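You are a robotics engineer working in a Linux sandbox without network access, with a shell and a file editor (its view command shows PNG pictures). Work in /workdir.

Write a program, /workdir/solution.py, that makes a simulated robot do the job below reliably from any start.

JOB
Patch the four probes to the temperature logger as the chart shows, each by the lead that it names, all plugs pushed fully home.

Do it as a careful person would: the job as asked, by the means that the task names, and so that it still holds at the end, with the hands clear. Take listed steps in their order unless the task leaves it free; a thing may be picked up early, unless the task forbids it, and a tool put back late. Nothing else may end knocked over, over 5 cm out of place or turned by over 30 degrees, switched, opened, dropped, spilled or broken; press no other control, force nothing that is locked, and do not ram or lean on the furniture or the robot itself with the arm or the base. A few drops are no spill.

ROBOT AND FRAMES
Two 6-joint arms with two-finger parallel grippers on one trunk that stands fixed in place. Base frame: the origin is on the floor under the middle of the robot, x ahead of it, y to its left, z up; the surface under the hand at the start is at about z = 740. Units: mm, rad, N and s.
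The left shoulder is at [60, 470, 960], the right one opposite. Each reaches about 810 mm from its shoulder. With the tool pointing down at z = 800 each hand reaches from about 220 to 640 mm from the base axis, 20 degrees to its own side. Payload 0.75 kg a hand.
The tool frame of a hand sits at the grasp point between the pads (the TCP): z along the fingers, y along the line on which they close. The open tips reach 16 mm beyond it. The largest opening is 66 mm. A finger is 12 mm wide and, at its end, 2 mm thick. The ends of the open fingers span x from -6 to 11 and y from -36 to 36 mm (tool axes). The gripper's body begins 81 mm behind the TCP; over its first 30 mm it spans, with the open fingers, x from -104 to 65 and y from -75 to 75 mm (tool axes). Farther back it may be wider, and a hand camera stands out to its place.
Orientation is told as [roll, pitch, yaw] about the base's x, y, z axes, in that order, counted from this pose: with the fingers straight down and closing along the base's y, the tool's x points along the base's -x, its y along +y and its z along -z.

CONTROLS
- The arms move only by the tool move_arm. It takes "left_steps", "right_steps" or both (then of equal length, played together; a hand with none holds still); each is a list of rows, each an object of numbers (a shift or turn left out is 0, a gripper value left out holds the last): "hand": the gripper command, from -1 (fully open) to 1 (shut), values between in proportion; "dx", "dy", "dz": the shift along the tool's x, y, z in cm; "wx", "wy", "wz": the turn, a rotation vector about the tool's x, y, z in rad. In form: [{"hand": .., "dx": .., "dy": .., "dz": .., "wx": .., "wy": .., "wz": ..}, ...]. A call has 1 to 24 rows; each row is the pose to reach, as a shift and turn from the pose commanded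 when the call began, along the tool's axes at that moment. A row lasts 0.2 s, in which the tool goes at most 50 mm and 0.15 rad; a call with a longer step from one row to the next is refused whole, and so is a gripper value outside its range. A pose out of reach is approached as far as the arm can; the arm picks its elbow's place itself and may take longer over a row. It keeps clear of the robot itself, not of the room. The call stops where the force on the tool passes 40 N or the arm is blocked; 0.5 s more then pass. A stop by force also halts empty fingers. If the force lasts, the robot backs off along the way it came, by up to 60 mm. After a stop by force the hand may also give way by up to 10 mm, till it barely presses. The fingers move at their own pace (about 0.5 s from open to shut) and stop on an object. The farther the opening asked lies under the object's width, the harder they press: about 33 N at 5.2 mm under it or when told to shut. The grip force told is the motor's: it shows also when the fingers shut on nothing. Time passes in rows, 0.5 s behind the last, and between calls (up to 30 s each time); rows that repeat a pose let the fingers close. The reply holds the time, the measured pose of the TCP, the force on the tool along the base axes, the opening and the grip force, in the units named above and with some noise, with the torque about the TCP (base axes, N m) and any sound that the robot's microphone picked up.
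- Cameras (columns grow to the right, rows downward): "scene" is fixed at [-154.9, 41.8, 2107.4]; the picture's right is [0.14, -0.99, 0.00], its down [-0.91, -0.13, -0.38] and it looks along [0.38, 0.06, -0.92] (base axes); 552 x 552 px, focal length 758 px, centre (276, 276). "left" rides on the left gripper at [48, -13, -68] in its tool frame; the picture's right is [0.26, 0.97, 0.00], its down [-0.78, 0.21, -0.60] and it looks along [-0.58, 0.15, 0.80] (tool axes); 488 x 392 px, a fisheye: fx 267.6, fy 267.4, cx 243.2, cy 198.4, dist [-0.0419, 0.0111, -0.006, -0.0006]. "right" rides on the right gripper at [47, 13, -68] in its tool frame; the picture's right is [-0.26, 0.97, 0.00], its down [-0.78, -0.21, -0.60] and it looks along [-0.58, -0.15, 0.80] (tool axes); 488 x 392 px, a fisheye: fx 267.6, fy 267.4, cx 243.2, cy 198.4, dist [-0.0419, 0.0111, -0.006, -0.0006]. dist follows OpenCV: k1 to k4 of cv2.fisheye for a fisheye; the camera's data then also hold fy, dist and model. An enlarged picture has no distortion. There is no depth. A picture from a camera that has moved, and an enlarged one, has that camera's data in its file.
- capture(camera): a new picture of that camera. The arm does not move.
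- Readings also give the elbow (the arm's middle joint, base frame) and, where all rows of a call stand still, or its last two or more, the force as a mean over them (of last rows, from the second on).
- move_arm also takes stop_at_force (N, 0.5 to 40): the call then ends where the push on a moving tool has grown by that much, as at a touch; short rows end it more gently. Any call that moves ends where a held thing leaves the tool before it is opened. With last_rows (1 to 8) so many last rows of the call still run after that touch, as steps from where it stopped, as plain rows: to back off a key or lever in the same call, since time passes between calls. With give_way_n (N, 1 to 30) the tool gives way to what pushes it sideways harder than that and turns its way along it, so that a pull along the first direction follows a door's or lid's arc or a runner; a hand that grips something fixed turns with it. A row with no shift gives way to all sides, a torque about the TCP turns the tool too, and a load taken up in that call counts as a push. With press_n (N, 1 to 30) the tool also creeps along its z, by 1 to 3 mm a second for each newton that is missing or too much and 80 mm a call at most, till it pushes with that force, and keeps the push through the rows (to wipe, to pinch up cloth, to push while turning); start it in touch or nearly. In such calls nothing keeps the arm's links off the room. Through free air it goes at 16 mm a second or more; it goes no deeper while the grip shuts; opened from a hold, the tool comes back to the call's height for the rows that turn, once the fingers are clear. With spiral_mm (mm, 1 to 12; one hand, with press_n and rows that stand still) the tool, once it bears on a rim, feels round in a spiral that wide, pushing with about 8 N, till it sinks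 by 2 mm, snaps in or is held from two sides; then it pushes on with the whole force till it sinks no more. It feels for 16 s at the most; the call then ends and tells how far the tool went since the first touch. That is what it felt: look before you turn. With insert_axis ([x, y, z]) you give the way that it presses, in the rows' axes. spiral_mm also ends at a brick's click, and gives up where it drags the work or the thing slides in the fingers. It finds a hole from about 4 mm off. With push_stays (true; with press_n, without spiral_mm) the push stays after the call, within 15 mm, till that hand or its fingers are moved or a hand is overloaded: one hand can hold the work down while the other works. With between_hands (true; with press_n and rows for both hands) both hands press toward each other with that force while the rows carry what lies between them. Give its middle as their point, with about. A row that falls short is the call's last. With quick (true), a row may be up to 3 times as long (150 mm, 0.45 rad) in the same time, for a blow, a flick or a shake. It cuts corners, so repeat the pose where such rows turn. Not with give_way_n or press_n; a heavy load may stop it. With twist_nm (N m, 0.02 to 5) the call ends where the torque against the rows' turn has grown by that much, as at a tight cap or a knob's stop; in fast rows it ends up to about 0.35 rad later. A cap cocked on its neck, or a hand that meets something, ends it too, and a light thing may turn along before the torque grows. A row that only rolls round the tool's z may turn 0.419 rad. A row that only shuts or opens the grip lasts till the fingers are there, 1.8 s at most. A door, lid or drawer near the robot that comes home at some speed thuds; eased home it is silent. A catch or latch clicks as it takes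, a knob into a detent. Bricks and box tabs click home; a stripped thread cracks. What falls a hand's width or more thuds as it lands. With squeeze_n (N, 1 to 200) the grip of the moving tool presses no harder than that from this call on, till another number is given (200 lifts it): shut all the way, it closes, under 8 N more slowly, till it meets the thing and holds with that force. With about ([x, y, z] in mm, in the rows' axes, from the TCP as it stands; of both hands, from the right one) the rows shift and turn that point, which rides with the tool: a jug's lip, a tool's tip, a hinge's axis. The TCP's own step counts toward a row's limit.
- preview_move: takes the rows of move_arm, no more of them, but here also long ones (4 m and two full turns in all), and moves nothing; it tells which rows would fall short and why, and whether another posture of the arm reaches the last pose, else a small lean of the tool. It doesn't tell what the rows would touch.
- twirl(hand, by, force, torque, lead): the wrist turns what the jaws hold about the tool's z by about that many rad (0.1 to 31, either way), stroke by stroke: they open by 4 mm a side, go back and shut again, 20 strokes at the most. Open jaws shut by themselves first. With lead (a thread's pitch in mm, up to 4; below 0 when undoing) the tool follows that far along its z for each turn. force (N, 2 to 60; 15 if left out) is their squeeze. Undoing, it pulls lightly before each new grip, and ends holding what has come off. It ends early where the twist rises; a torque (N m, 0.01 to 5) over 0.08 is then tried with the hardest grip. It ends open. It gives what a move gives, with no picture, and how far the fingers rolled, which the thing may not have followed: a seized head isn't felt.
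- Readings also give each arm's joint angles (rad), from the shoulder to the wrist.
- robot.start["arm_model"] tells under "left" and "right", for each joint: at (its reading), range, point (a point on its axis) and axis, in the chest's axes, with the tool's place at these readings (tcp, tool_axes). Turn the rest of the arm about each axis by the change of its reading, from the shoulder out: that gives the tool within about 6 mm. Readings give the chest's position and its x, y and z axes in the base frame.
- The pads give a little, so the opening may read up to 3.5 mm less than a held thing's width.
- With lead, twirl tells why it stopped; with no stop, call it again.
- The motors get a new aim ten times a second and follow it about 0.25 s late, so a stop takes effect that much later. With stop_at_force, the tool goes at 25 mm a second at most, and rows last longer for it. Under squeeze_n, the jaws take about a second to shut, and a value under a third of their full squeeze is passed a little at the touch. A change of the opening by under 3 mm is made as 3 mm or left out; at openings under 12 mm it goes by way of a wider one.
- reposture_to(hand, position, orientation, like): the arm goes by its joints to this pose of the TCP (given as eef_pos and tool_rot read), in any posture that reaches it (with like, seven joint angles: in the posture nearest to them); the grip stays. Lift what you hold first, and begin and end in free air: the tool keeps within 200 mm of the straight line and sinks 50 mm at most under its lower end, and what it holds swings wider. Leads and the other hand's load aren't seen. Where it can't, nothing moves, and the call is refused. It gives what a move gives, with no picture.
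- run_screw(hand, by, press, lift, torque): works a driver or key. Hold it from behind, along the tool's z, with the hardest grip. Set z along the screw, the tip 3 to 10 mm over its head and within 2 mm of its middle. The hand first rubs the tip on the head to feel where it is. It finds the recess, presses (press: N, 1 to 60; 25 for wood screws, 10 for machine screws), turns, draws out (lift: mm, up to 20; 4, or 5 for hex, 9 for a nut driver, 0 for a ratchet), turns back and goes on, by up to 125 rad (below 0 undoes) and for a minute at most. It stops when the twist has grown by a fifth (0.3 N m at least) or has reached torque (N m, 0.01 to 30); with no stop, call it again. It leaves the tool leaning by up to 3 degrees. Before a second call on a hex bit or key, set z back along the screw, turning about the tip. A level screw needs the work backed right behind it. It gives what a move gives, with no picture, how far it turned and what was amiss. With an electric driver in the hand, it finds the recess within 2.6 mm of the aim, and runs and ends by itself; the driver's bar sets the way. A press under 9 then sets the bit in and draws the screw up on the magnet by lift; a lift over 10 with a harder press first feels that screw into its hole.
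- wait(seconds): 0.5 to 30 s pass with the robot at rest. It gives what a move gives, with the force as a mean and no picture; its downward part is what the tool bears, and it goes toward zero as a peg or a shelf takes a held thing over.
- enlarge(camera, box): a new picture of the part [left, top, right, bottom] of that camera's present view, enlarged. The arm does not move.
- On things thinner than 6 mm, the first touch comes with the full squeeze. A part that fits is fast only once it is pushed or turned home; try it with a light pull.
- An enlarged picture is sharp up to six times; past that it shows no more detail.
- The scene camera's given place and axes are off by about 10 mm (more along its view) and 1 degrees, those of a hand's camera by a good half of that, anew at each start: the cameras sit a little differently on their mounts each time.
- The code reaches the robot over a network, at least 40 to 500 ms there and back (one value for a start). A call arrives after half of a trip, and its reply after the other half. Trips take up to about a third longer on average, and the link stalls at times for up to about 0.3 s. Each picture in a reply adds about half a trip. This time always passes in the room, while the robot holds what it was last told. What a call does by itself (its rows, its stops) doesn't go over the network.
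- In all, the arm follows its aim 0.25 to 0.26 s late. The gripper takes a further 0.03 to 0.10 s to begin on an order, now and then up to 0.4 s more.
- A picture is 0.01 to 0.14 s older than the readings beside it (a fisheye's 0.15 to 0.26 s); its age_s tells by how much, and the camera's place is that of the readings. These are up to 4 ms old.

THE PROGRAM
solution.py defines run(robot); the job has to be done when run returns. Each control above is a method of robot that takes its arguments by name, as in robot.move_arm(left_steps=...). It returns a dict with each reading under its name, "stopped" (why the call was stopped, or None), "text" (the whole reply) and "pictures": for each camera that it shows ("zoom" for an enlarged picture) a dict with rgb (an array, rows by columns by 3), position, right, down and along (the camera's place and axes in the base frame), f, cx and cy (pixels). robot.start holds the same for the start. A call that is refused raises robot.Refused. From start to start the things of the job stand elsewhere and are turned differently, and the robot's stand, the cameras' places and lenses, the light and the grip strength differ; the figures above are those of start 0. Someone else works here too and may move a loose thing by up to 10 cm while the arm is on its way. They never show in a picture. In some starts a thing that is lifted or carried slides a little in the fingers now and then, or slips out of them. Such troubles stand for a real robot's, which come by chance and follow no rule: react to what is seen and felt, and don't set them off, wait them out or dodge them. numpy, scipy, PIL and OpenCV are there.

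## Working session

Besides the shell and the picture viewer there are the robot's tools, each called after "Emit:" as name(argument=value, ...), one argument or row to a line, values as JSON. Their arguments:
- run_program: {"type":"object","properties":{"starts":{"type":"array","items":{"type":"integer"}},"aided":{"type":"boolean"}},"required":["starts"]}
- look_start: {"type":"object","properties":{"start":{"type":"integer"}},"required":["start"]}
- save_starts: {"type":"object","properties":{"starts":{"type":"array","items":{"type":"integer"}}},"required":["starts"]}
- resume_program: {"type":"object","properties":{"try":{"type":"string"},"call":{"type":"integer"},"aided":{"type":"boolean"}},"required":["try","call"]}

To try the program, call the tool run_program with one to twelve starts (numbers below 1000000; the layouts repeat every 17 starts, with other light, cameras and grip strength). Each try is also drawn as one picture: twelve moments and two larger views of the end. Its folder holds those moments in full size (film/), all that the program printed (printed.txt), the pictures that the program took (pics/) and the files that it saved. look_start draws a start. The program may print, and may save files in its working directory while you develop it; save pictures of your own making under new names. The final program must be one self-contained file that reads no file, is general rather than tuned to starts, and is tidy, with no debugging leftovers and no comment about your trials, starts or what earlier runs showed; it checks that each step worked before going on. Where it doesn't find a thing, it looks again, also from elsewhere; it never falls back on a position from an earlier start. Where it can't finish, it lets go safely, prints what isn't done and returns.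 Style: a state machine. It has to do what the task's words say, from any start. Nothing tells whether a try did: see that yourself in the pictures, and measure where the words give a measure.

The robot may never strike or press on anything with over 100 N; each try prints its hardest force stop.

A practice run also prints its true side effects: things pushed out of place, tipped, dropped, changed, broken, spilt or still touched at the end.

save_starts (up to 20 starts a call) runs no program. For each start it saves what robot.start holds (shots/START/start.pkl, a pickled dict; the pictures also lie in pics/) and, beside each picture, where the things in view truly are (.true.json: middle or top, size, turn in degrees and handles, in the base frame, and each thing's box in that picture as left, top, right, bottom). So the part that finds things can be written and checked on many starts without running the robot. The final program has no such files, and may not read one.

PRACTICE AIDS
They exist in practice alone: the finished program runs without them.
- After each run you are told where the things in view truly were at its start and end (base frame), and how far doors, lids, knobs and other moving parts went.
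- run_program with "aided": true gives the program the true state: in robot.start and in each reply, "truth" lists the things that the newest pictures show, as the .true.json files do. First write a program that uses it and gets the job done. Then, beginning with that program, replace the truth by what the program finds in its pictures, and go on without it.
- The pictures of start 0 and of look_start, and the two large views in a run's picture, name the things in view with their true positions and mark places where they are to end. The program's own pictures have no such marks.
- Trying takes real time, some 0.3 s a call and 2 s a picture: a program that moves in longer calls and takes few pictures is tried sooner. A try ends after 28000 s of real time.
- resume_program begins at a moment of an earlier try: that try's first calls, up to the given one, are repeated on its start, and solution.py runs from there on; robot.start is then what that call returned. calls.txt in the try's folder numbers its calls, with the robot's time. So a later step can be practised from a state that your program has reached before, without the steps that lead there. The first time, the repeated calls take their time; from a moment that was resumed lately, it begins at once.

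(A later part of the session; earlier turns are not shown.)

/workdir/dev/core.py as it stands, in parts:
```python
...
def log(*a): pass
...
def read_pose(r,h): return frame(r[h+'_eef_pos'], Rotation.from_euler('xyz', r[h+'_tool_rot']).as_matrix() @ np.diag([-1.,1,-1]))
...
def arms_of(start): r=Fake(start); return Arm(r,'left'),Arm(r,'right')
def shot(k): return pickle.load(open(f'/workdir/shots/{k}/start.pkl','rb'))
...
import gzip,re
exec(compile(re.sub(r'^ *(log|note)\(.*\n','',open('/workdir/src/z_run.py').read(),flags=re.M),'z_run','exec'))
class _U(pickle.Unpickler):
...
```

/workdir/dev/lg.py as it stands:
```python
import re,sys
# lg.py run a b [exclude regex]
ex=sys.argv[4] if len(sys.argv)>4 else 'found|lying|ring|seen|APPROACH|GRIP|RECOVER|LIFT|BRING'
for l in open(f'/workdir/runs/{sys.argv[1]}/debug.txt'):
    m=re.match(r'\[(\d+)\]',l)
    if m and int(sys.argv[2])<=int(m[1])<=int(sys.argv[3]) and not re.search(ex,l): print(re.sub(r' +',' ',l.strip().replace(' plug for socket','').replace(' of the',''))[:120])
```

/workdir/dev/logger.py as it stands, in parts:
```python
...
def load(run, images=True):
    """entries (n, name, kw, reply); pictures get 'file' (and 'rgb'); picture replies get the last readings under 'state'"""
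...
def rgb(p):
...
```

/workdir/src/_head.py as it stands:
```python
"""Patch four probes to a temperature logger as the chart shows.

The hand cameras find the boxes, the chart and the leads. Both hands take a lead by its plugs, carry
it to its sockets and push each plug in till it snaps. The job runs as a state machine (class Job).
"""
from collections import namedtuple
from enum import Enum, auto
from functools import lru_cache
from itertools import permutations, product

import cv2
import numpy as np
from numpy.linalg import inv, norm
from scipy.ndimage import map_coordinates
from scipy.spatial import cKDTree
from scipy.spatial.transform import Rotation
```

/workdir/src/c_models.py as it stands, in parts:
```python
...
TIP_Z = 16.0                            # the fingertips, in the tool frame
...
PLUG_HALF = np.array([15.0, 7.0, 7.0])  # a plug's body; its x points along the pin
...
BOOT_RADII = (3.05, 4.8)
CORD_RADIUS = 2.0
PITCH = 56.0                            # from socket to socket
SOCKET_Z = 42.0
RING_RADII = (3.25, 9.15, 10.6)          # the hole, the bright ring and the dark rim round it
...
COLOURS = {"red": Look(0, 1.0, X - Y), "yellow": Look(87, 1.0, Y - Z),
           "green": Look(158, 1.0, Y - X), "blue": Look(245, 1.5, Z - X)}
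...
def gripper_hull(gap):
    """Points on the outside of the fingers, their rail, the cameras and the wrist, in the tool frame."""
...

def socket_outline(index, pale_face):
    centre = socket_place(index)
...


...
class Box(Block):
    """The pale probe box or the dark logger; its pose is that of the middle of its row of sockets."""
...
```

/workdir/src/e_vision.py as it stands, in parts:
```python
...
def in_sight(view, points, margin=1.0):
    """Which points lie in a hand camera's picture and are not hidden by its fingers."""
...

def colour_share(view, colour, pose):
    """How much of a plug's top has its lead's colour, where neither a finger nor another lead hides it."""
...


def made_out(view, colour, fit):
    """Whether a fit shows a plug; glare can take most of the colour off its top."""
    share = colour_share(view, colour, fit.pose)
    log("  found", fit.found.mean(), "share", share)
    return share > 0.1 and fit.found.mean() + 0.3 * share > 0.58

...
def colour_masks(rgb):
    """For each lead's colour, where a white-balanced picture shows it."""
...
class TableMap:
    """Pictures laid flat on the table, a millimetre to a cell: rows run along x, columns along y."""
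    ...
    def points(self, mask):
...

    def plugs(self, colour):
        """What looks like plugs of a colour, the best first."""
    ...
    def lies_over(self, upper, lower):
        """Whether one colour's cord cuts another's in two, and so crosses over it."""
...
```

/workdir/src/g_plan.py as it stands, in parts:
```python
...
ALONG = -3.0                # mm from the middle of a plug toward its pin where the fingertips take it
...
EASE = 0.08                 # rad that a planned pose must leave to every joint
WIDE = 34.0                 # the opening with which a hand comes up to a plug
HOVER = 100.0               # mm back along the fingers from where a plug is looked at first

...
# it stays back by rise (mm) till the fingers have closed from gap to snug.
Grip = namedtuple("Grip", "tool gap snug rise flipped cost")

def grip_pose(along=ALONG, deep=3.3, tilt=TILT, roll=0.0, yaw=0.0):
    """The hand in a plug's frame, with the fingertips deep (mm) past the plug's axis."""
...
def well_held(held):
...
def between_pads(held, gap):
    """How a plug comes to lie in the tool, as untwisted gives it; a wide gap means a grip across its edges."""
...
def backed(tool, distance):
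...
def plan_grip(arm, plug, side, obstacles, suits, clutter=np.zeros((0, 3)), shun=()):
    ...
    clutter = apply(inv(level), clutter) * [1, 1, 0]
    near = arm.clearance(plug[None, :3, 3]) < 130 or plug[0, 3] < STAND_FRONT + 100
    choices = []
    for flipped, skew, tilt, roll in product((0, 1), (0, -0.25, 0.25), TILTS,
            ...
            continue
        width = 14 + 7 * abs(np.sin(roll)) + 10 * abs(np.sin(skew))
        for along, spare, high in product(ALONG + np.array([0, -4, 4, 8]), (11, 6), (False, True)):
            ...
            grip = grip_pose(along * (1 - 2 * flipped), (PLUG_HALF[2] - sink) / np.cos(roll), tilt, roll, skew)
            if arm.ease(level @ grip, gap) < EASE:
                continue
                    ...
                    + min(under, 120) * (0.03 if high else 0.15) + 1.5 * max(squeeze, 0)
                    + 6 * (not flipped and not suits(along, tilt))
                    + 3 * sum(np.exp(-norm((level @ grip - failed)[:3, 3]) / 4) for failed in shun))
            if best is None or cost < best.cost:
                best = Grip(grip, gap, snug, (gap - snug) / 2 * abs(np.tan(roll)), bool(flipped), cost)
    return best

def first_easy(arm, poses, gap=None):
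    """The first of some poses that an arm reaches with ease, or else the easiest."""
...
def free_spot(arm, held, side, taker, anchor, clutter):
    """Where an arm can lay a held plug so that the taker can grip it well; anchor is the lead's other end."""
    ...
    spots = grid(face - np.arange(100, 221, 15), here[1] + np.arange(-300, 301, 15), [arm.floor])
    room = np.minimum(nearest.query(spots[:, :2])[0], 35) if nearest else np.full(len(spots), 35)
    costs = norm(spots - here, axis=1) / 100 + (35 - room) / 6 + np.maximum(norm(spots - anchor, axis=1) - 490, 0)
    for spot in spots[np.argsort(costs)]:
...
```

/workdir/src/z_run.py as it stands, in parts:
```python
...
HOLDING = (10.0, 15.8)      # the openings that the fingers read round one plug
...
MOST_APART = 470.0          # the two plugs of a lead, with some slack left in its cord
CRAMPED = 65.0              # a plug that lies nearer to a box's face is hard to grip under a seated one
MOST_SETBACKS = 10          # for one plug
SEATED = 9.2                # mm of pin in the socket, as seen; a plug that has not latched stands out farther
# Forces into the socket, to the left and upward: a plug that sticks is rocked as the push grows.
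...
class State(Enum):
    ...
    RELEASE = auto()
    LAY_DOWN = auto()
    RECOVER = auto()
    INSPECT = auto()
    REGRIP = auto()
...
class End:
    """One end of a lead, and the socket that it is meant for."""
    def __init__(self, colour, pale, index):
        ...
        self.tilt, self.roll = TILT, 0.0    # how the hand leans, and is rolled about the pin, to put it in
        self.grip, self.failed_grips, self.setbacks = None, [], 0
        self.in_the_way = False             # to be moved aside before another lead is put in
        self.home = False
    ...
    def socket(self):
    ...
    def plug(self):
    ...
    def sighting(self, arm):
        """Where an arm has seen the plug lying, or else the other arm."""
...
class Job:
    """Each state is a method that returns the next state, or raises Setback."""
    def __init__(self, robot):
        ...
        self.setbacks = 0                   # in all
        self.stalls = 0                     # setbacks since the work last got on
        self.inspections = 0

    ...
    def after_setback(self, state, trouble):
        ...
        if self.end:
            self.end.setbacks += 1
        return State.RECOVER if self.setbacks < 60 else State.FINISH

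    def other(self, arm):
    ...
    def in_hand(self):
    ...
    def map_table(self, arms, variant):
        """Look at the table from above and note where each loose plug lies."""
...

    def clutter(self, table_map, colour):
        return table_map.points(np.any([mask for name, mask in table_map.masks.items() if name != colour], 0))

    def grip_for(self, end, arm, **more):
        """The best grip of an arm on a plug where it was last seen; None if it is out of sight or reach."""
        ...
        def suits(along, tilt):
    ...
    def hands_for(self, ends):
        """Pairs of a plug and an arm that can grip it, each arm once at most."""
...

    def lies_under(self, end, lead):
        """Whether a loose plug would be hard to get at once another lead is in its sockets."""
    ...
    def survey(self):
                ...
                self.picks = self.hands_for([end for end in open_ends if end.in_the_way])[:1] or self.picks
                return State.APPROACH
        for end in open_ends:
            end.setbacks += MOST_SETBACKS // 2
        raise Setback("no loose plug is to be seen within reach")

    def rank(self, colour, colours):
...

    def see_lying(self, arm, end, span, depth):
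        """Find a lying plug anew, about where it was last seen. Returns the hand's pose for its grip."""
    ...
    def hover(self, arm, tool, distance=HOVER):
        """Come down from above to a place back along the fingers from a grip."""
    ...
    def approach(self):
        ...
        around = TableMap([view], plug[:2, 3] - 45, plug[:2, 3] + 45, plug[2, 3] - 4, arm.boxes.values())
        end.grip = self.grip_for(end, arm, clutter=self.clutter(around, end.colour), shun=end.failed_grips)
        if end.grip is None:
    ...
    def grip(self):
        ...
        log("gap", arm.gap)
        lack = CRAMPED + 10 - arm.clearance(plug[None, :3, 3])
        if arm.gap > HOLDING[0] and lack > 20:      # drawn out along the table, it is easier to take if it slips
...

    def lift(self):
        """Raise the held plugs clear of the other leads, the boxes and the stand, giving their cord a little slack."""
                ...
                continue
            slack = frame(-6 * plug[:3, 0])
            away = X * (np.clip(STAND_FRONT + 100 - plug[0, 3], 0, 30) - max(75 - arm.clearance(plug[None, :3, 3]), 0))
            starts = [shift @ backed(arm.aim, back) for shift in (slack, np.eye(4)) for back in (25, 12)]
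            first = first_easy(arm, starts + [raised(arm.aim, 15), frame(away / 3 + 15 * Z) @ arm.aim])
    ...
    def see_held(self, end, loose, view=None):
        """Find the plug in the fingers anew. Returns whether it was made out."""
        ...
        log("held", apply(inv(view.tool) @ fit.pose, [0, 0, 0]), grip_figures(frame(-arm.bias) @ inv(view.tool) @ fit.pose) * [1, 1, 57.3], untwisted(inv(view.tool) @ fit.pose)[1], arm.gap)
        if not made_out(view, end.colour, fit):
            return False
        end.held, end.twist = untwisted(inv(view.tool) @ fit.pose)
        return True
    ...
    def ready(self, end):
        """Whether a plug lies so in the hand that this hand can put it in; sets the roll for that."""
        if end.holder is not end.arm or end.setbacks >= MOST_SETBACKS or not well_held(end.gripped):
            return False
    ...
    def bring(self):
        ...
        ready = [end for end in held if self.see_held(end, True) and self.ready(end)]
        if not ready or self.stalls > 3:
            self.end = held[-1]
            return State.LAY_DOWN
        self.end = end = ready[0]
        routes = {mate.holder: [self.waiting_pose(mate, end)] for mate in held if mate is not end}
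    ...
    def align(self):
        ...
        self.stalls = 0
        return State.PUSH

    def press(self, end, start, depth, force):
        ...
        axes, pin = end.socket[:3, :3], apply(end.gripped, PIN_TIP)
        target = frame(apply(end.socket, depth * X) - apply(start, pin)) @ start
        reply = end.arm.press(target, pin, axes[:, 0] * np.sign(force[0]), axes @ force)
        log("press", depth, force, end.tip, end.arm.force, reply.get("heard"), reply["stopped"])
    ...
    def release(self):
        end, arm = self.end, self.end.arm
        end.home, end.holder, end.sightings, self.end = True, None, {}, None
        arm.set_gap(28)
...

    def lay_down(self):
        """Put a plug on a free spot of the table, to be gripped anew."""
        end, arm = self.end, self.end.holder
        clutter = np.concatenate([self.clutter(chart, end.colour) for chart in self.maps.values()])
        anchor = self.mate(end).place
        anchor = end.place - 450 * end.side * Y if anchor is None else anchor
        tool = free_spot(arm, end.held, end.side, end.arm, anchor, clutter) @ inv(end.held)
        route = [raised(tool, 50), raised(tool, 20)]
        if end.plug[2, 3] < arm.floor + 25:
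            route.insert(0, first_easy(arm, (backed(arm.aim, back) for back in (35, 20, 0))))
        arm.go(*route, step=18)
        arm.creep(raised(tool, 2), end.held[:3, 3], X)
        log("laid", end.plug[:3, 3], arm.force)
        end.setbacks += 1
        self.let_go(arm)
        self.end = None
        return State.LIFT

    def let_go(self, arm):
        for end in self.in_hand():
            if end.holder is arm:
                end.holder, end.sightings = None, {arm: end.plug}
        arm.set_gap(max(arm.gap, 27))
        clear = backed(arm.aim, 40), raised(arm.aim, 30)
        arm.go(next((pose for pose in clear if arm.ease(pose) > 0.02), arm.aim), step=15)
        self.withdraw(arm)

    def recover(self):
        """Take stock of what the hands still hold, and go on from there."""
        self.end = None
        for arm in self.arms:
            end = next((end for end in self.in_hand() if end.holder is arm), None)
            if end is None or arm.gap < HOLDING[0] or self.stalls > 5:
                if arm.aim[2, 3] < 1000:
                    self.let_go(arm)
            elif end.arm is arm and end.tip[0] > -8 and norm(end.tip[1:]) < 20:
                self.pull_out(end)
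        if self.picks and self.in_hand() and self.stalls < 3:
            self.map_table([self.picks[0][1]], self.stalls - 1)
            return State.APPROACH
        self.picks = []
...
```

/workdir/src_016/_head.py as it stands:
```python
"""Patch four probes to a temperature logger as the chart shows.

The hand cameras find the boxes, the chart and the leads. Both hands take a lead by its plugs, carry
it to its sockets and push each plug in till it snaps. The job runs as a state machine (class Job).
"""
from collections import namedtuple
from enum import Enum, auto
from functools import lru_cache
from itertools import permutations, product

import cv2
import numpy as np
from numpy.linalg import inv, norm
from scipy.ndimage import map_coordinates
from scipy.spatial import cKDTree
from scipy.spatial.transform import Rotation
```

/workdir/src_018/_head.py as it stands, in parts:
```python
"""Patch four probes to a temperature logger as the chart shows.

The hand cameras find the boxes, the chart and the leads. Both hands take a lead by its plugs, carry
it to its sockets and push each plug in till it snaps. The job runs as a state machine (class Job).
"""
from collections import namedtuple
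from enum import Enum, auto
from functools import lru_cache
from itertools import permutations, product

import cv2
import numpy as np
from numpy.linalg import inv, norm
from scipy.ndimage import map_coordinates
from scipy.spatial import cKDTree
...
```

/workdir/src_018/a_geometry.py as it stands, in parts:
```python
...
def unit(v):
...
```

```bash
cd /workdir && cat > dev/flag.py <<'E'
import sys,re; sys.path.insert(0,'/workdir/dev')
from core import *
def series(run):
    lg=load('runs/'+run,False); arms=arms_of(dict(lg[0][3],pictures={c:rgb(p) for c,p in lg[0][3]['pictures'].items()}))
    press={int(m) for m in re.findall(r'^\[(\d+)\] (?:press|pre|at|laid|slid|gap) ',open(f'runs/{run}/debug.txt').read(),flags=re.M)}
    out=[]
    for arm in arms:
        h=arm.name; aim=arm.pose; prev=None
        for n,name,kw,r in lg[1:]:
            if name!='move_arm' or not kw.get(h+'_steps'): continue
            w=kw[h+'_steps'][-1]; old=aim; aim=aim@frame(10*np.array([w['dx'],w['dy'],w['dz']]))@turn([w['wx'],w['wy'],w['wz']])
            pose=read_pose(r,h); stop=bool(r['stopped'] or 'out of reach' in r['text'])
            if stop: aim=pose
            qa,qp,qo=(arm.linkage.solve(p) for p in (aim,pose,old))
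            if qa is None or qp is None or qo is None: prev=None; continue
            J=arm.linkage.forward(qp)[1]; tau=-J.T@np.r_[1000*np.array(r[h+'_torque']),r[h+'_ft_force']]
            if prev is not None: out.append(dict(run=run,h=h,n=n,t=r['t'],asked=qa-qo,made=qp-prev,lag=qa-qp,tau=tau,touch=n in press or stop,reach=norm((pose[:3,3]-arm.linkage.points[1])[:2]),J=J))
            prev=qp
    return out
if __name__=='__main__':
    np.set_printoptions(precision=1,suppress=True,linewidth=200,formatter={'float':'{:5.1f}'.format})
    for d in series(sys.argv[1]):
        if int(sys.argv[2])<=d['n']<=int(sys.argv[3]) and d['h'][0]==sys.argv[4]:
            print(d['n'],'asked',1000*d['asked'][:3],'made',1000*d['made'][:3],'lag',1000*d['lag'][:3],'tau/k',1000*(d['tau']/STIFFNESS)[:3],'sag',1000*(d['lag']-d['tau']/STIFFNESS)[:5],'*'*d['touch'])
E
python3 dev/flag.py 019_start13 333 388 r; python3 dev/flag.py 019_start5 326 341 r
```

```text
333 asked [-124.3 -76.7 161.1] made [-116.3 -60.6 166.0] lag [ -3.2 -17.4   4.8] tau/k [  3.4   0.9  14.8] sag [ -6.6 -18.3 -10.0  -6.3 -30.5] 
334 asked [ -1.2  67.9  22.0] made [ -0.5  36.5  29.2] lag [ -3.9  14.0  -2.3] tau/k [  2.7   6.9   3.1] sag [ -6.6   7.1  -5.5  -7.1  -5.9] 
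336 asked [-15.4  19.2   0.0] made [-12.1  22.6   1.1] lag [ -7.1  10.6  -3.5] tau/k [ -5.0   1.6  -5.8] sag [ -2.2   9.0   2.3  -7.4   3.8] 
338 asked [-11.1  38.0 -94.8] made [-10.1  35.8 -77.8] lag [ -8.1  12.8 -20.5] tau/k [ -7.0  -7.7 -17.2] sag [ -1.2  20.5  -3.2  -4.2  32.0] 
340 asked [ -4.4  11.8 -21.2] made [ -4.6  19.5 -37.5] lag [ -7.9   5.0  -4.1] tau/k [  0.2  -4.8 -14.9] sag [ -8.1   9.9  10.8  -8.8  16.4] 
342 asked [-13.4  32.7 -54.0] made [ -6.2  26.0 -39.9] lag [-15.0  11.8 -18.2] tau/k [ -4.1  -7.6 -18.5] sag [-10.9  19.4   0.3  -9.3  25.7] *
343 asked [-10.1  -1.5  -2.3] made [ -0.2   8.0 -16.1] lag [-25.0   2.3  -4.4] tau/k [-22.2  -7.1 -20.8] sag [ -2.8   9.4  16.3  -8.6  13.9] *
344 asked [-15.4  -1.8  -4.6] made [ -0.8   1.8  -3.6] lag [-39.6  -1.3  -5.4] tau/k [-41.8   5.2  -5.0] sag [  2.2  -6.4  -0.4 -10.9  -8.7] *
345 asked [-20.4  -2.8  -5.2] made [  0.9   0.4  -0.6] lag [-60.9  -4.5 -10.1] tau/k [-60.0 -14.5 -29.0] sag [ -0.9  10.0  19.0  -8.3  11.1] *
346 asked [ 58.4 -17.6  40.9] made [ -0.4  -3.1  34.1] lag [ -2.0 -18.9  -3.2] tau/k [ -5.7  -0.3  10.8] sag [  3.6 -18.6 -14.0  -8.5 -11.7] *
348 asked [ 22.8 -25.8  34.1] made [ 17.0 -19.6  17.8] lag [  3.8 -25.2  13.1] tau/k [  6.4   5.6  17.4] sag [ -2.7 -30.8  -4.3  -5.8 -31.5] *
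349 asked [ -1.0 -29.8  76.3] made [ -0.3 -32.6  80.4] lag [  3.0 -22.4   8.9] tau/k [  5.4  -1.3  13.0] sag [ -2.3 -21.1  -4.1 -11.0 -27.5] *
350 asked [ 39.7 -228.8 200.6] made [ 38.6 -230.7 203.9] lag [  4.2 -20.5   5.7] tau/k [  1.5   0.1  14.3] sag [  2.7 -20.6  -8.6  -9.4 -19.2] 
352 asked [-29.1 128.8 -157.7] made [-14.3 101.8 -143.1] lag [-10.6   6.5  -8.9] tau/k [ -6.8  -3.7 -15.2] sag [ -3.8  10.2   6.3   5.8  18.4] 
353 asked [ -1.2  70.2  18.5] made [ -3.8  70.9   1.4] lag [ -8.0   5.8   8.3] tau/k [ -2.2   7.5   6.2] sag [ -5.8  -1.7   2.1  -2.2  -8.7] 
355 asked [-23.4  37.2 -75.8] made [-25.0  31.5 -51.6] lag [ -6.4  11.5 -16.0] tau/k [  1.5  -5.1 -16.2] sag [ -7.9  16.6   0.2  -4.3  23.3] 
357 asked [ -0.0  27.0 -49.1] made [ -1.1  32.6 -57.6] lag [ -5.3   5.9  -7.6] tau/k [ -3.4  -4.6 -15.1] sag [ -1.9  10.5   7.5 -12.8  18.4] 
359 asked [ -5.7  -0.0   0.0] made [ -4.6   6.8 -15.4] lag [ -6.4  -0.9   7.8] tau/k [ -1.2  -7.9 -17.4] sag [ -5.2   7.0  25.2  -8.7   7.0] 
361 asked [ -0.0   0.0   6.0] made [ -0.3   0.3   0.2] lag [ -6.1  -1.2  13.6] tau/k [ -0.2   2.7  -2.2] sag [ -5.9  -3.9  15.8 -11.9  -7.7] 
363 asked [ 22.3 -61.4 112.3] made [ 10.0 -39.6 116.4] lag [  6.2 -23.1   9.5] tau/k [ -3.9   1.5  15.0] sag [ 10.1 -24.6  -5.6 -13.7 -26.9] *
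365 asked [  6.9 -74.4  -9.5] made [ 11.2 -77.2   7.6] lag [  1.9 -20.2  -7.7] tau/k [ -3.0  -6.6   3.1] sag [  4.9 -13.6 -10.8  -4.0  -2.3] 
366 asked [ -1.2  70.3  18.6] made [  1.3  44.3   1.2] lag [ -0.6   5.7   9.6] tau/k [ -0.3   6.7   6.1] sag [ -0.3  -1.1   3.5  -8.7 -11.6] 
368 asked [-14.5  38.4 -75.9] made [ -9.2  38.0 -60.5] lag [ -6.0   6.0  -5.8] tau/k [ -0.7  -7.1 -17.4] sag [ -5.2  13.1  11.6 -12.3  18.5] 
370 asked [ -9.9  21.3 -39.2] made [ -9.2  23.2 -47.2] lag [ -6.6   4.2   2.2] tau/k [ -3.3  -5.6 -15.5] sag [ -3.4   9.8  17.8  -8.9   8.7] 
372 asked [ -3.4   5.0   0.0] made [ -1.1   2.3   0.3] lag [ -9.0   6.8   1.9] tau/k [ -2.4   4.9  -1.8] sag [ -6.6   1.9   3.8  -7.4   0.4] 
374 asked [ -5.4  14.1 -24.4] made [ -6.8  13.8 -13.2] lag [ -7.6   7.1  -9.3] tau/k [ -3.2  -5.6 -16.1] sag [ -4.4  12.7   6.7  -4.8  19.6] 
376 asked [ 23.6 -60.7  88.6] made [ 13.2 -21.3  52.8] lag [  2.8 -32.3  26.4] tau/k [  4.6   0.7  15.1] sag [ -1.8 -33.0  11.3 -11.5 -41.0] *
378 asked [ 11.0 -88.9  34.9] made [  9.2 -100.7  57.1] lag [  4.6 -20.5   4.2] tau/k [  3.5   1.4  15.5] sag [  1.1 -21.9 -11.3  -5.8 -25.6] 
379 asked [ -1.2  70.4  18.3] made [  1.9  40.8  16.5] lag [  1.6   9.0   6.0] tau/k [  1.8   9.1   5.7] sag [ -0.3  -0.1   0.3  -4.4 -10.7] 
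381 asked [ -0.0  38.6 -71.2] made [  0.0  35.9 -50.0] lag [  1.5  11.7 -15.1] tau/k [  9.8  -7.3 -16.6] sag [ -8.3  19.1   1.5 -11.3  19.4] 
383 asked [-22.7  27.7 -57.1] made [-11.6  34.8 -68.3] lag [ -9.5   4.7  -3.9] tau/k [ -2.7  -7.7 -17.0] sag [ -6.9  12.4  13.1   1.2  15.1] 
385 asked [ -8.6  -0.0   0.0] made [ -7.7   0.9  -0.5] lag [-10.4   3.8  -3.4] tau/k [ -1.6  -6.2 -14.8] sag [ -8.8  10.0  11.4  -2.2  10.4] 
387 asked [-15.4  32.2 -67.6] made [-10.4  28.9 -62.1] lag [-15.4   7.1  -8.9] tau/k [-12.2  -1.8 -18.5] sag [ -3.2   8.9   9.7  -2.3  19.0] *
388 asked [-12.1   5.7 -16.6] made [ -2.6   2.5  -5.4] lag [-24.9  10.2 -20.1] tau/k [-27.3   0.5 -14.5] sag [  2.4   9.8  -5.6  -6.2  14.5] *
326 asked [-36.5 169.5 -331.9] made [-38.8 140.9 -316.9] lag [ -3.4   8.4 -13.7] tau/k [  6.1  -7.4 -17.8] sag [ -9.5  15.8   4.1   6.4  25.6] 
327 asked [ -1.5  62.8  29.7] made [  0.2  72.4  -3.8] lag [ -5.1  -1.2  19.8] tau/k [ -0.9   4.5   1.1] sag [ -4.2  -5.7  18.7  -4.3  -8.5] 
329 asked [-21.9   7.3  -0.0] made [-21.7  11.0   4.2] lag [ -5.4  -4.9  15.6] tau/k [  1.7  -4.1 -13.5] sag [ -7.1  -0.8  29.1   5.0   4.6] 
331 asked [ -9.0  23.3 -55.9] made [-11.5  22.2 -54.2] lag [ -2.9  -3.8  13.9] tau/k [  3.8  -7.2 -18.3] sag [ -6.6   3.5  32.2   0.4   9.4] 
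333 asked [  0.0   3.3  -0.0] made [  0.6   1.9  -1.9] lag [ -3.5  -2.4  15.7] tau/k [  2.8   5.4  -0.1] sag [ -6.3  -7.8  15.8  -7.4  -3.8] 
335 asked [ -6.1   3.7  -0.0] made [ -4.7  -0.4   3.2] lag [ -5.0   1.6  12.5] tau/k [ -4.6   4.7   4.0] sag [ -0.4  -3.1   8.5  -1.8  -4.9] 
337 asked [-13.5  14.5 -25.2] made [ -6.5  21.9 -26.5] lag [-12.0  -5.8  13.8] tau/k [ -2.8  -7.2 -18.8] sag [ -9.2   1.5  32.6  -3.0  10.4] *
338 asked [-12.8  -0.2  -3.9] made [  0.2   1.9  -4.0] lag [-25.0  -8.0  13.9] tau/k [-24.8  -0.7  -7.0] sag [ -0.2  -7.3  20.8  -2.4  -9.0] *
339 asked [-18.6  -1.6  -3.2] made [  0.0   0.3   0.1] lag [-43.6  -9.9  10.6] tau/k [-43.2  -1.1  -5.4] sag [ -0.4  -8.7  16.0  -2.7 -14.6] *
340 asked [-24.6  -2.5  -3.4] made [  0.1  -0.9   2.5] lag [-68.3 -11.5   4.7] tau/k [-73.2   5.6   1.7] sag [  4.9 -17.1   3.1  -3.4 -22.8] *
341 asked [ 70.3 -15.9  32.4] made [  1.9   0.8  22.1] lag [  0.1 -28.2  15.1] tau/k [ -2.5  -0.3  11.4] sag [  2.7 -27.9   3.7  -6.7 -25.1] *
```

```bash
cd /workdir && python3 dev/lg.py 019_start13 669 700 'zzz' | head -14; python3 dev/pics.py 019_start13 655,671,676,677,680,681 370
```

```text
[669] SURVEY None
[674] seen [('r', 1, array([575., 372., 752.]))]
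[674] APPROACH None
[677] lying [582.5 370. 743.4] [ -0. -0.6 -81.7]
[677] found 0.27 share 0.73
[678] lying [582.9 370. 743. ] [ 0. -0.8 -81.4]
[678] found 0.39 share 0.77
[678] grip [-6.5 -2.8 5.1] [ -0. 28.6 -22.9] 23.36 36.36 2.25
[680] lying [573.4 355.7 739.5] [ 0.3 -1. -93.4]
[680] found 0.14 share 0.76
[681] lying [570.8 355.8 744.8] [ 0. -0.3 -87.9]
[681] found 0.16 share 0.7
[681] SETBACK the red 2 probe box is no longer where it was
[681] RECOVER the red 2 probe box
```

View /workdir/dev/o.png

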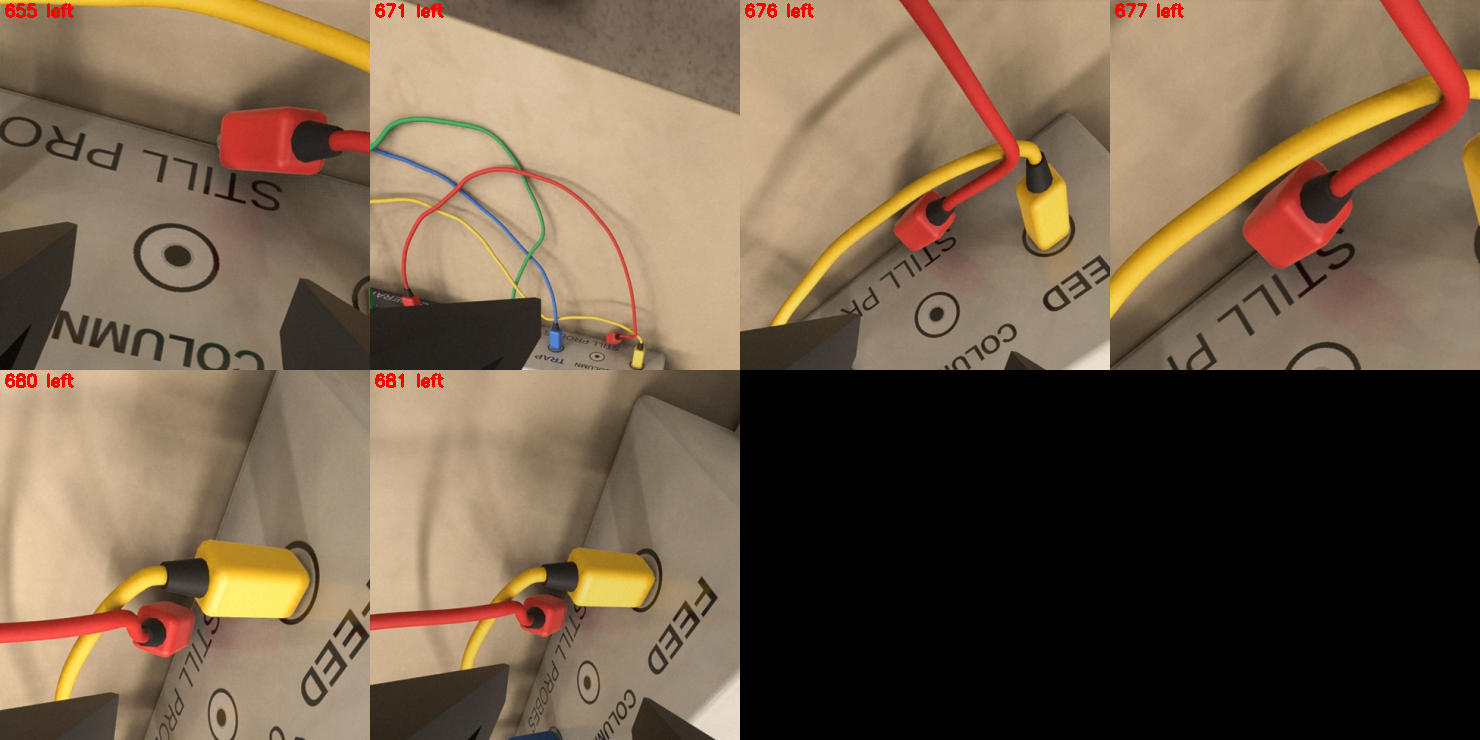

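```bash
cd /workdir && rm -rf src_019 && cp -r src src_019 && cat > dev/ed.py <<'E'
def sub(f,a,b):
    s=open(f).read(); assert s.count(a)==1,(f,a,s.count(a)); open(f,'w').write(s.replace(a,b))
def between(f,a,b,new):
    s=open(f).read(); i=s.index(a); j=s.index(b,i) if b else len(s); open(f,'w').write(s[:i]+new+s[j:])
E
python3 - <<'E'
import sys; sys.path.insert(0,'dev')
from ed import *
f='src/c_models.py'
sub(f,'''CORD_RADIUS = 2.0
''','''CORD_RADIUS = 2.0
LEAD_LENGTH = 555.0                     # with the bodies of both plugs
''')
sub(f,'''def socket_outline(''','''def loop_between(first, second):
    """Points along a lead, seen from above, when its plugs are in the sockets at two places."""
    angles = np.linspace(0, np.pi, 60)
    across, out = np.sign(np.cos(angles)) * np.abs(np.cos(angles)) ** 0.8, np.abs(np.sin(angles)) ** 0.8
    loops = [(first + second + np.outer(across, first - second)) / 2 - np.outer(out, depth * X)
             for depth in range(40, 280, 5)]
    return min(loops, key=lambda loop: abs(norm(np.diff(loop, axis=0), axis=1).sum() - LEAD_LENGTH))


def socket_outline(''')

f='src/e_vision.py'
between(f,'def colour_share(','def made_out(','''def colours_at(view, colour, points):
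    """Of the points in sight, which show a lead's own colour and which another lead's."""
    points = points[in_sight(view, points)]
    if len(points) < 15:
        return np.zeros((2, 1), bool)
    masks = colour_masks(sample(view.rgb, view.project(points))[None])
    return masks[colour], np.any([mask for name, mask in masks.items() if name != colour], 0)


def is_crossed(view, colour, pose):
    """Whether another lead's cord runs over a plug or its boot."""
    along, across = grid(np.arange(-31, 15.1), np.linspace(-0.7, 0.7, 5)).T
    radius = np.interp(along, [-25, -15.1, -15], [*BOOT_RADII, PLUG_HALF[2]])
    return colours_at(view, colour, apply(pose, np.stack([along, across * radius, radius], 1)))[1].mean() > 0.08


''')
sub(f,'''    share = colour_share(view, colour, fit.pose)
''','''    own, other = colours_at(view, colour, apply(fit.pose, grid(range(-13, 14, 2), range(-4, 5, 2), [PLUG_HALF[2]])))
    share = own.mean() / max(1 - other.mean(), 0.4)
''')
sub(f,'''    def plugs(self, colour):''','''    def clutter(self, colour):
        """Points of all leads but one."""
        return self.points(np.any([mask for name, mask in self.masks.items() if name != colour], 0))

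    def cord_spots(self, colour):
        """Poses along a lead's cord, where it runs straight and no other lead is near."""
        cord, clutter = self.points(self.masks[colour]), self.clutter(colour)
        spots = []
        for point in cord[::12]:
            near = cord[norm(cord - point, axis=1) < 13]
            if len(near) > 40 and np.all(norm(clutter - point, axis=1) > 19):
                spreads, axes = np.linalg.eigh(np.cov(near[:, :2].T))
                if spreads[0] < 5 and spreads[1] > 35:
                    spots.append(frame(near.mean(0)) @ turn(np.arctan2(axes[1, 1], axes[0, 1]) * Z))
        return spots

    def plugs(self, colour):''')

f='src/g_plan.py'
sub(f,'''HOVER = 100.0 ''','''CRAMPED = 65.0              # a plug that lies nearer to a box's face is hard to grip under a seated one
BOOT_ALONG = -28.0          # where the fingertips take a plug that lies too close to a box to get round its body
HOVER = 100.0 ''')
sub(f,'Grip = namedtuple("Grip", "tool gap snug rise flipped cost")','''# A flipped grip is from the pin's side; like one by the boot, it only serves to move the plug.
Grip = namedtuple("Grip", "tool gap snug rise flipped by_boot cost")''')
sub(f,'''    near = arm.clearance(plug[None, :3, 3]) < 130 or plug[0, 3] < STAND_FRONT + 100
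''','''    clearance = arm.clearance(plug[None, :3, 3])
    near = clearance < 130 or plug[0, 3] < STAND_FRONT + 100
    holds = [*product(ALONG + np.array([0, -4, 4, 8]), (11, 6), (False, True))]
    holds += [(BOOT_ALONG, 11, False)] * bool(clearance < 28)
''')
between(f,"        width = 14 + 7 *","            if arm.ease(level @ grip, gap) < EASE:",'''        for along, spare, high in holds:
            by_boot = along == BOOT_ALONG
            width = 6.5 if by_boot else 14 + 7 * abs(np.sin(roll)) + 10 * abs(np.sin(skew))
            gap, snug = width + spare, width + 2.5
            sink = (snug / 2 + 1) * abs(np.sin(roll)) + 5 * np.sin(tilt) + (4.7 if high else 1.0)
            grip = grip_pose(-along if flipped and not by_boot else along, (PLUG_HALF[2] - sink) / np.cos(roll),
                             tilt, roll, skew)
''')
sub(f,"                    + 6 * (not flipped and not suits(along, tilt))\n","                    + (2 if by_boot else 6 * (not flipped and not suits(along, tilt)))\n")
sub(f,"bool(flipped), cost)","bool(flipped), by_boot, cost)")
sub(f,'''def first_easy(''','''def cord_grip(arm, table_map, colour, near):
    """The hand's pose that takes a cord off the table, as near to a place as may be; None if there is none."""
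    for spot in sorted(table_map.cord_spots(colour), key=lambda spot: norm((spot[:3, 3] - near)[:2])):
        yaw = wrapped(2 * heading(spot), arm.side) / 2
        tool = frame([*spot[:2, 3], arm.floor - PLUG_HALF[2]]) @ grip_pose(0, -1, 0.15, 0, yaw)
        if (arm.clearance(apply(tool, gripper_hull(round(WIDE)))) > 12 and arm.clearance(spot[None, :3, 3]) > CRAMPED
                and min(arm.ease(backed(tool, back), WIDE) for back in (0, 60)) > EASE):
            return tool
    return None


def way_out(arm, plug):
    """The shift that takes a plug from beside a box or the stand out into the open."""
    return X * (max(STAND_FRONT + 80 - plug[0, 3], 0) - max(CRAMPED + 10 - arm.clearance(plug[None, :3, 3]), 0))


def first_easy(''')
sub(f,'''    room = np.minimum(nearest.query(spots[:, :2])[0], 35) if nearest else np.full(len(spots), 35)
    costs = norm(spots - here, axis=1) / 100 + (35 - room) / 6 +''','''    room = np.minimum(nearest.query(spots[:, :2])[0], 45) if nearest else np.full(len(spots), 45)
    costs = norm(spots - here, axis=1) / 100 + (45 - room) / 8 +''')

f='src/z_run.py'
sub(f,"CRAMPED = 65.0              # a plug that lies nearer to a box's face is hard to grip under a seated one\n","")
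sub(f,"MOST_SETBACKS = 10 ","MOST_SETBACKS = 16 ")
sub(f,"    LAY_DOWN = auto()\n","    LAY_DOWN = auto()\n    DRAG = auto()\n")
sub(f,'''        self.grip, self.failed_grips, self.setbacks = None, [], 0
''','''        self.grip, self.failed_grips = None, []
        self.setbacks = self.misses = 0     # in all, and while trying to grip it where it lies now
        self.crossed = False                # another lead's cord runs over it
''')
sub(f,'''            self.end.setbacks += 1
        return State.RECOVER if self.setbacks < 60''','''            self.end.setbacks += 1
            self.end.misses += state in (State.APPROACH, State.GRIP)
        return State.RECOVER if self.setbacks < 80''')
between(f,"    def clutter(self","    def grip_for(","")
sub(f,"clutter=self.clutter(around, end.colour)","clutter=around.clutter(end.colour)")
between(f,"    def lies_under(","    def see_lying(",'''    def loop(self, arm, colour):
        """Where a lead will lie once it is in its sockets, as an arm reads it."""
        return loop_between(*(arm.boxes[end.pale].socket(end.index)[:3, 3] for end in self.ends if end.colour == colour))

    def lies_under(self, end, colour):
        """Whether a loose plug would be hard to get at once another lead is in its sockets."""
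        arm = self.arms[end.side < 0]
        if end.colour == colour or not end.sightings:
            return False
        place = end.sighting(arm)[:3, 3]
        room = norm((self.loop(arm, colour) - place)[:, :2], axis=1).min()
        return room < (70 if arm.clearance(place[None]) < CRAMPED else 36)

    def rank(self, colour, loose):
        """First comes a lead that is begun, then one that lies on top, covers no plug, and is near the boxes."""
        lead = [end for end in self.ends if end.colour == colour]
        above = sum(any(table_map.lies_over(other, colour) for table_map in self.maps.values())
                    for other in {end.colour for end in loose} - {colour})
        return (max(end.setbacks for end in lead) // 8, not any(end.home for end in lead), above,
                sum(self.lies_under(end, colour) for end in loose),
                -max([end.place[0] for end in lead if end.sightings], default=0))

    def survey(self):
        """Choose the next lead, and the hands that take its plugs or first move one that is in its way."""
        self.end, self.stalls, self.picks = None, 0, []
        loose = [end for end in self.ends if not end.home and end.setbacks < MOST_SETBACKS]
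        if not loose:
            return State.INSPECT
        for variant in range(4):
            self.map_table(self.arms, variant)
            log("seen", [(end.colour[0], end.side, end.place.round() if end.sightings else None) for end in loose])
            colour = min(sorted({end.colour for end in loose}), key=lambda colour: self.rank(colour, loose))
            log("ranks", [(c[0], self.rank(c, loose)[:4]) for c in {end.colour for end in loose}])
            lead = [end for end in loose if end.colour == colour]
            if all(end.sightings for end in lead):
                break
        for end in loose:
            end.in_the_way = end.setbacks < 4 and self.lies_under(end, colour)
        for end in lead:
            if end.misses > 3 or not any(self.grip_for(end, arm) for arm in self.arms):
                self.end = end
                return State.DRAG
        self.picks = self.hands_for([end for end in loose if end.in_the_way])[:1] or self.hands_for(lead)
        return State.APPROACH

''')
between(f,"        lack = CRAMPED + 10","    def lift(",'''        out = way_out(arm, plug)
        if arm.gap > CORD_RADIUS and norm(out) > 20:    # drawn out along the table, it is easier to take if it slips
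            arm.go(first_easy(arm, (frame(share * out + 3 * Z) @ arm.aim for share in (1, 0.6, 0.3))), step=10)
            log("slid", arm.gap, arm.force)
        if grip.by_boot:
            raise Setback(f"{end} had to be drawn away from the box first")
        if not HOLDING[0] < arm.gap < HOLDING[1]:
            raise Setback(f"the fingers did not close on {end} alone")
        end.holder, (end.held, end.twist) = arm, between_pads(held, arm.gap)
        arm.floor, end.failed_grips, end.misses, self.stalls = plug[2, 3], [], 0, 0
        self.picks.pop(0)
        self.see_held(end, True)
        if grip.flipped or end.in_the_way or end.crossed:
            self.picks = []
            return State.LAY_DOWN
        return State.APPROACH if self.picks else State.LIFT

''')
sub(f,'''            slack = frame(-6 * plug[:3, 0])
            away = X * (np.clip(STAND_FRONT + 100 - plug[0, 3], 0, 30) - max(75 - arm.clearance(plug[None, :3, 3]), 0))
''','''            slack, away = frame(-6 * plug[:3, 0]), way_out(arm, plug)
''')
sub(f,'''        if not made_out(view, end.colour, fit):
            return False
''','''        end.crossed = end.setbacks < MOST_SETBACKS / 2 and is_crossed(view, end.colour, fit.pose)
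        log("crossed" if end.crossed else "  found uncrossed")
        if not made_out(view, end.colour, fit):
            return False
''')
sub(f,"if end.holder is not end.arm or end.setbacks >= MOST_SETBACKS or not well_held(end.gripped):","if end.holder is not end.arm or end.setbacks >= MOST_SETBACKS or end.crossed or not well_held(end.gripped):")
sub(f,'''        if not ready or self.stalls > 3:
            self.end = held[-1]
            return State.LAY_DOWN
''','''        if not ready or self.stalls > 3 or any(end.crossed for end in held):
            self.end = min(held, key=lambda end: (not end.crossed, -end.setbacks))
            return State.LAY_DOWN
''')
sub(f,'''        self.stalls = 0
        return State.PUSH''','''        return State.PUSH''')
sub(f,"        target = frame(apply(end.socket, depth * X) - apply(start, pin)) @ start\n","        target = frame(apply(end.socket, [depth, 0, 0.3]) - apply(start, pin)) @ start\n")
sub(f,"end.home, end.holder, end.sightings, self.end = True, None, {}, None","end.home, end.holder, end.sightings, self.end, self.stalls = True, None, {}, None, 0")
between(f,"    def lay_down(","    def let_go(",'''    def lay_down(self):
        """Put a plug on a free spot of the table, to be gripped anew. Under another cord it stays low."""
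        end, arm = self.end, self.end.holder
        clutter = [table_map.clutter(end.colour) for table_map in self.maps.values()]
        if end.in_the_way:
            clutter += [self.loop(arm, colour) for colour in COLOURS if self.lies_under(end, colour)]
        anchor = self.mate(end).place
        anchor = end.place - 450 * end.side * Y if anchor is None else anchor
        tool = free_spot(arm, end.held, end.side, end.arm, anchor, np.concatenate(clutter)) @ inv(end.held)
        height = 12 if end.crossed else 50
        route = [raised(tool, height), raised(tool, min(height, 20))]
        if end.plug[2, 3] < arm.floor + 25:
            route.insert(0, first_easy(arm, (backed(arm.aim, share * height) for share in (0.7, 0.4, 0))))
        arm.go(*route, step=18)
        arm.creep(raised(tool, 2), end.held[:3, 3], X)
        log("laid", end.plug[:3, 3], arm.force)
        end.setbacks += 1
        self.let_go(arm)
        self.end, self.stalls = None, 0
        return State.LIFT

    def drag(self):
        """Pull a lead by its cord, to bring out a plug that cannot be seen or gripped where it is."""
        end, mate = self.end, self.mate(self.end)
        end.misses, end.failed_grips = 0, []
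        near = apply(end.socket, 300 * end.side * Y) if end.place is None else end.place
        arms = self.arms[::end.side]
        grips = [(arm, cord_grip(arm, self.maps[arm], end.colour, near)) for arm in arms]
        arm, tool = next((grip for grip in grips if grip[1] is not None), (None, None))
        if arm is not None:
            self.hover(arm, tool, 60)
            spot = apply(tool, TIP_Z * Z)
            close = TableMap([arm.look(spot, 60)], spot[:2] - 70, spot[:2] + 70, spot[2], arm.boxes.values())
            tool = cord_grip(arm, close, end.colour, spot)
        if tool is None:
            raise Setback(f"the cord of {end} is nowhere to be gripped")
        arm.go(raised(tool, 18), gap=24)
        for height in range(6, -16, -3):
            arm.creep(raised(tool, height), TIP_Z * Z, tool[:3, 0])
            log("down", height, (arm.pose - tool)[:3, 3], arm.force)
            if arm.force[2] > 9 and arm.pose[2, 3] > tool[2, 3] + height + 2:
                break
        arm.set_gap(0)
        log("cord gap", arm.gap)
        if not 0.3 < arm.gap < 3 * CORD_RADIUS:
            raise Setback(f"the fingers did not close on the cord of {end} alone")
        spot, face = apply(arm.pose, TIP_Z * Z), end.socket[0, 3]
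        middle = np.array([face - 200, np.mean([box.pose[1, 3] for box in arm.boxes.values()]), spot[2]])
        pull = unit(unit((spot - near) * [1, 1, 0]) + 0.7 * unit(middle - spot))
        fixed = mate.place if mate.home else spot
        left = max(LEAD_LENGTH - 90 - norm(spot - near), norm(spot - fixed))
        pulls = [length * pull for length in (130, 100, 70, 40, 0) if norm(spot + length * pull - fixed) <= left]
        pose = first_easy(arm, (frame(shift + 25 * Z) @ arm.pose for shift in pulls))
        arm.go(raised(arm.pose, 25), pose, raised(pose, -10), step=15)
        end.setbacks += 1
        self.let_go(arm)
        return State.SURVEY

''')
sub(f,'''            return State.APPROACH
        self.picks = []
        return State.LIFT
''','''            return State.APPROACH
        if self.picks:
            self.picks, self.stalls = [], 0
        return State.LIFT
''')
sub(f,'''        if self.picks and self.in_hand() and self.stalls < 3:
            self.map_table([self.picks[0][1]], self.stalls - 1)''','''        if self.picks and self.in_hand() and self.stalls < 4:
            self.map_table([self.picks[0][1]], self.stalls - 1)''')
E
python3 dev/build.py; cat > dev/t23.py <<'E'
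import sys; sys.path.insert(0,'/workdir/dev')
from core import *
data=pickle.load(open('dev/layouts.pkl','rb'))
chart={'yellow':(0,2),'red':(1,0),'blue':(2,3),'green':(3,1)}
for k,(pb,lb,found) in data.items():
    job=Job.__new__(Job); job.left,job.right=job.arms=arms_of(shot(k)); job.maps={}
    for a in job.arms: a.boxes={True:Box(pb,True),False:Box(lb,False)}
    job.ends=[End(c,p,i) for c,s in chart.items() for p,i in zip((True,False),s)]
    for e in job.ends:
        e.arm=a=job.arms[e.side<0]; e.box=a.boxes[e.pale].pose
        if (e.colour,int(e.side<0)) in found: P=found[e.colour,int(e.side<0)].copy(); P[2,3]=a.table+7; e.sightings={a:P}
    line=f'{k:2d}'
    while loose:=[e for e in job.ends if not e.home]:
        c=min({e.colour for e in loose},key=lambda c:job.rank(c,loose))
        line+=' '+c[0]+''.join(f'[{e.colour[0]}{int(e.side<0)}]' for e in loose if job.lies_under(e,c))
        for e in loose:
            if e.colour==c:
                g=job.grip_for(e,e.arm)
                if g and (g.by_boot or g.cost>6):
                    r=Rotation.from_matrix(g.tool[:3,:3]@DOWN).as_euler('ZXY'); line+=f'({int(e.side<0)}{"B"*g.by_boot} y{r[0]:.1f} r{r[1]:.1f} t{-r[2]:.2f} c{g.cost:.0f})'
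        for e in loose:
            if e.colour==c: e.home=True
    print(line)
E
python3 dev/t23.py
```

```text
Traceback (most recent call last):
  File "/workdir/dev/t23.py", line 20, in <module>
    r=Rotation.from_matrix(g.tool[:3,:3]@DOWN).as_euler('ZXY'); line+=f'({int(e.side<0)}{"B"*g.by_boot} y{r[0]:.1f} r{r[1]:.1f} t{-r[2]:.2f} c{g.cost:.0f})'
                                                                                         ~~~^~~~~~~~~~
TypeError: can't multiply sequence by non-int of type 'numpy.bool'
```

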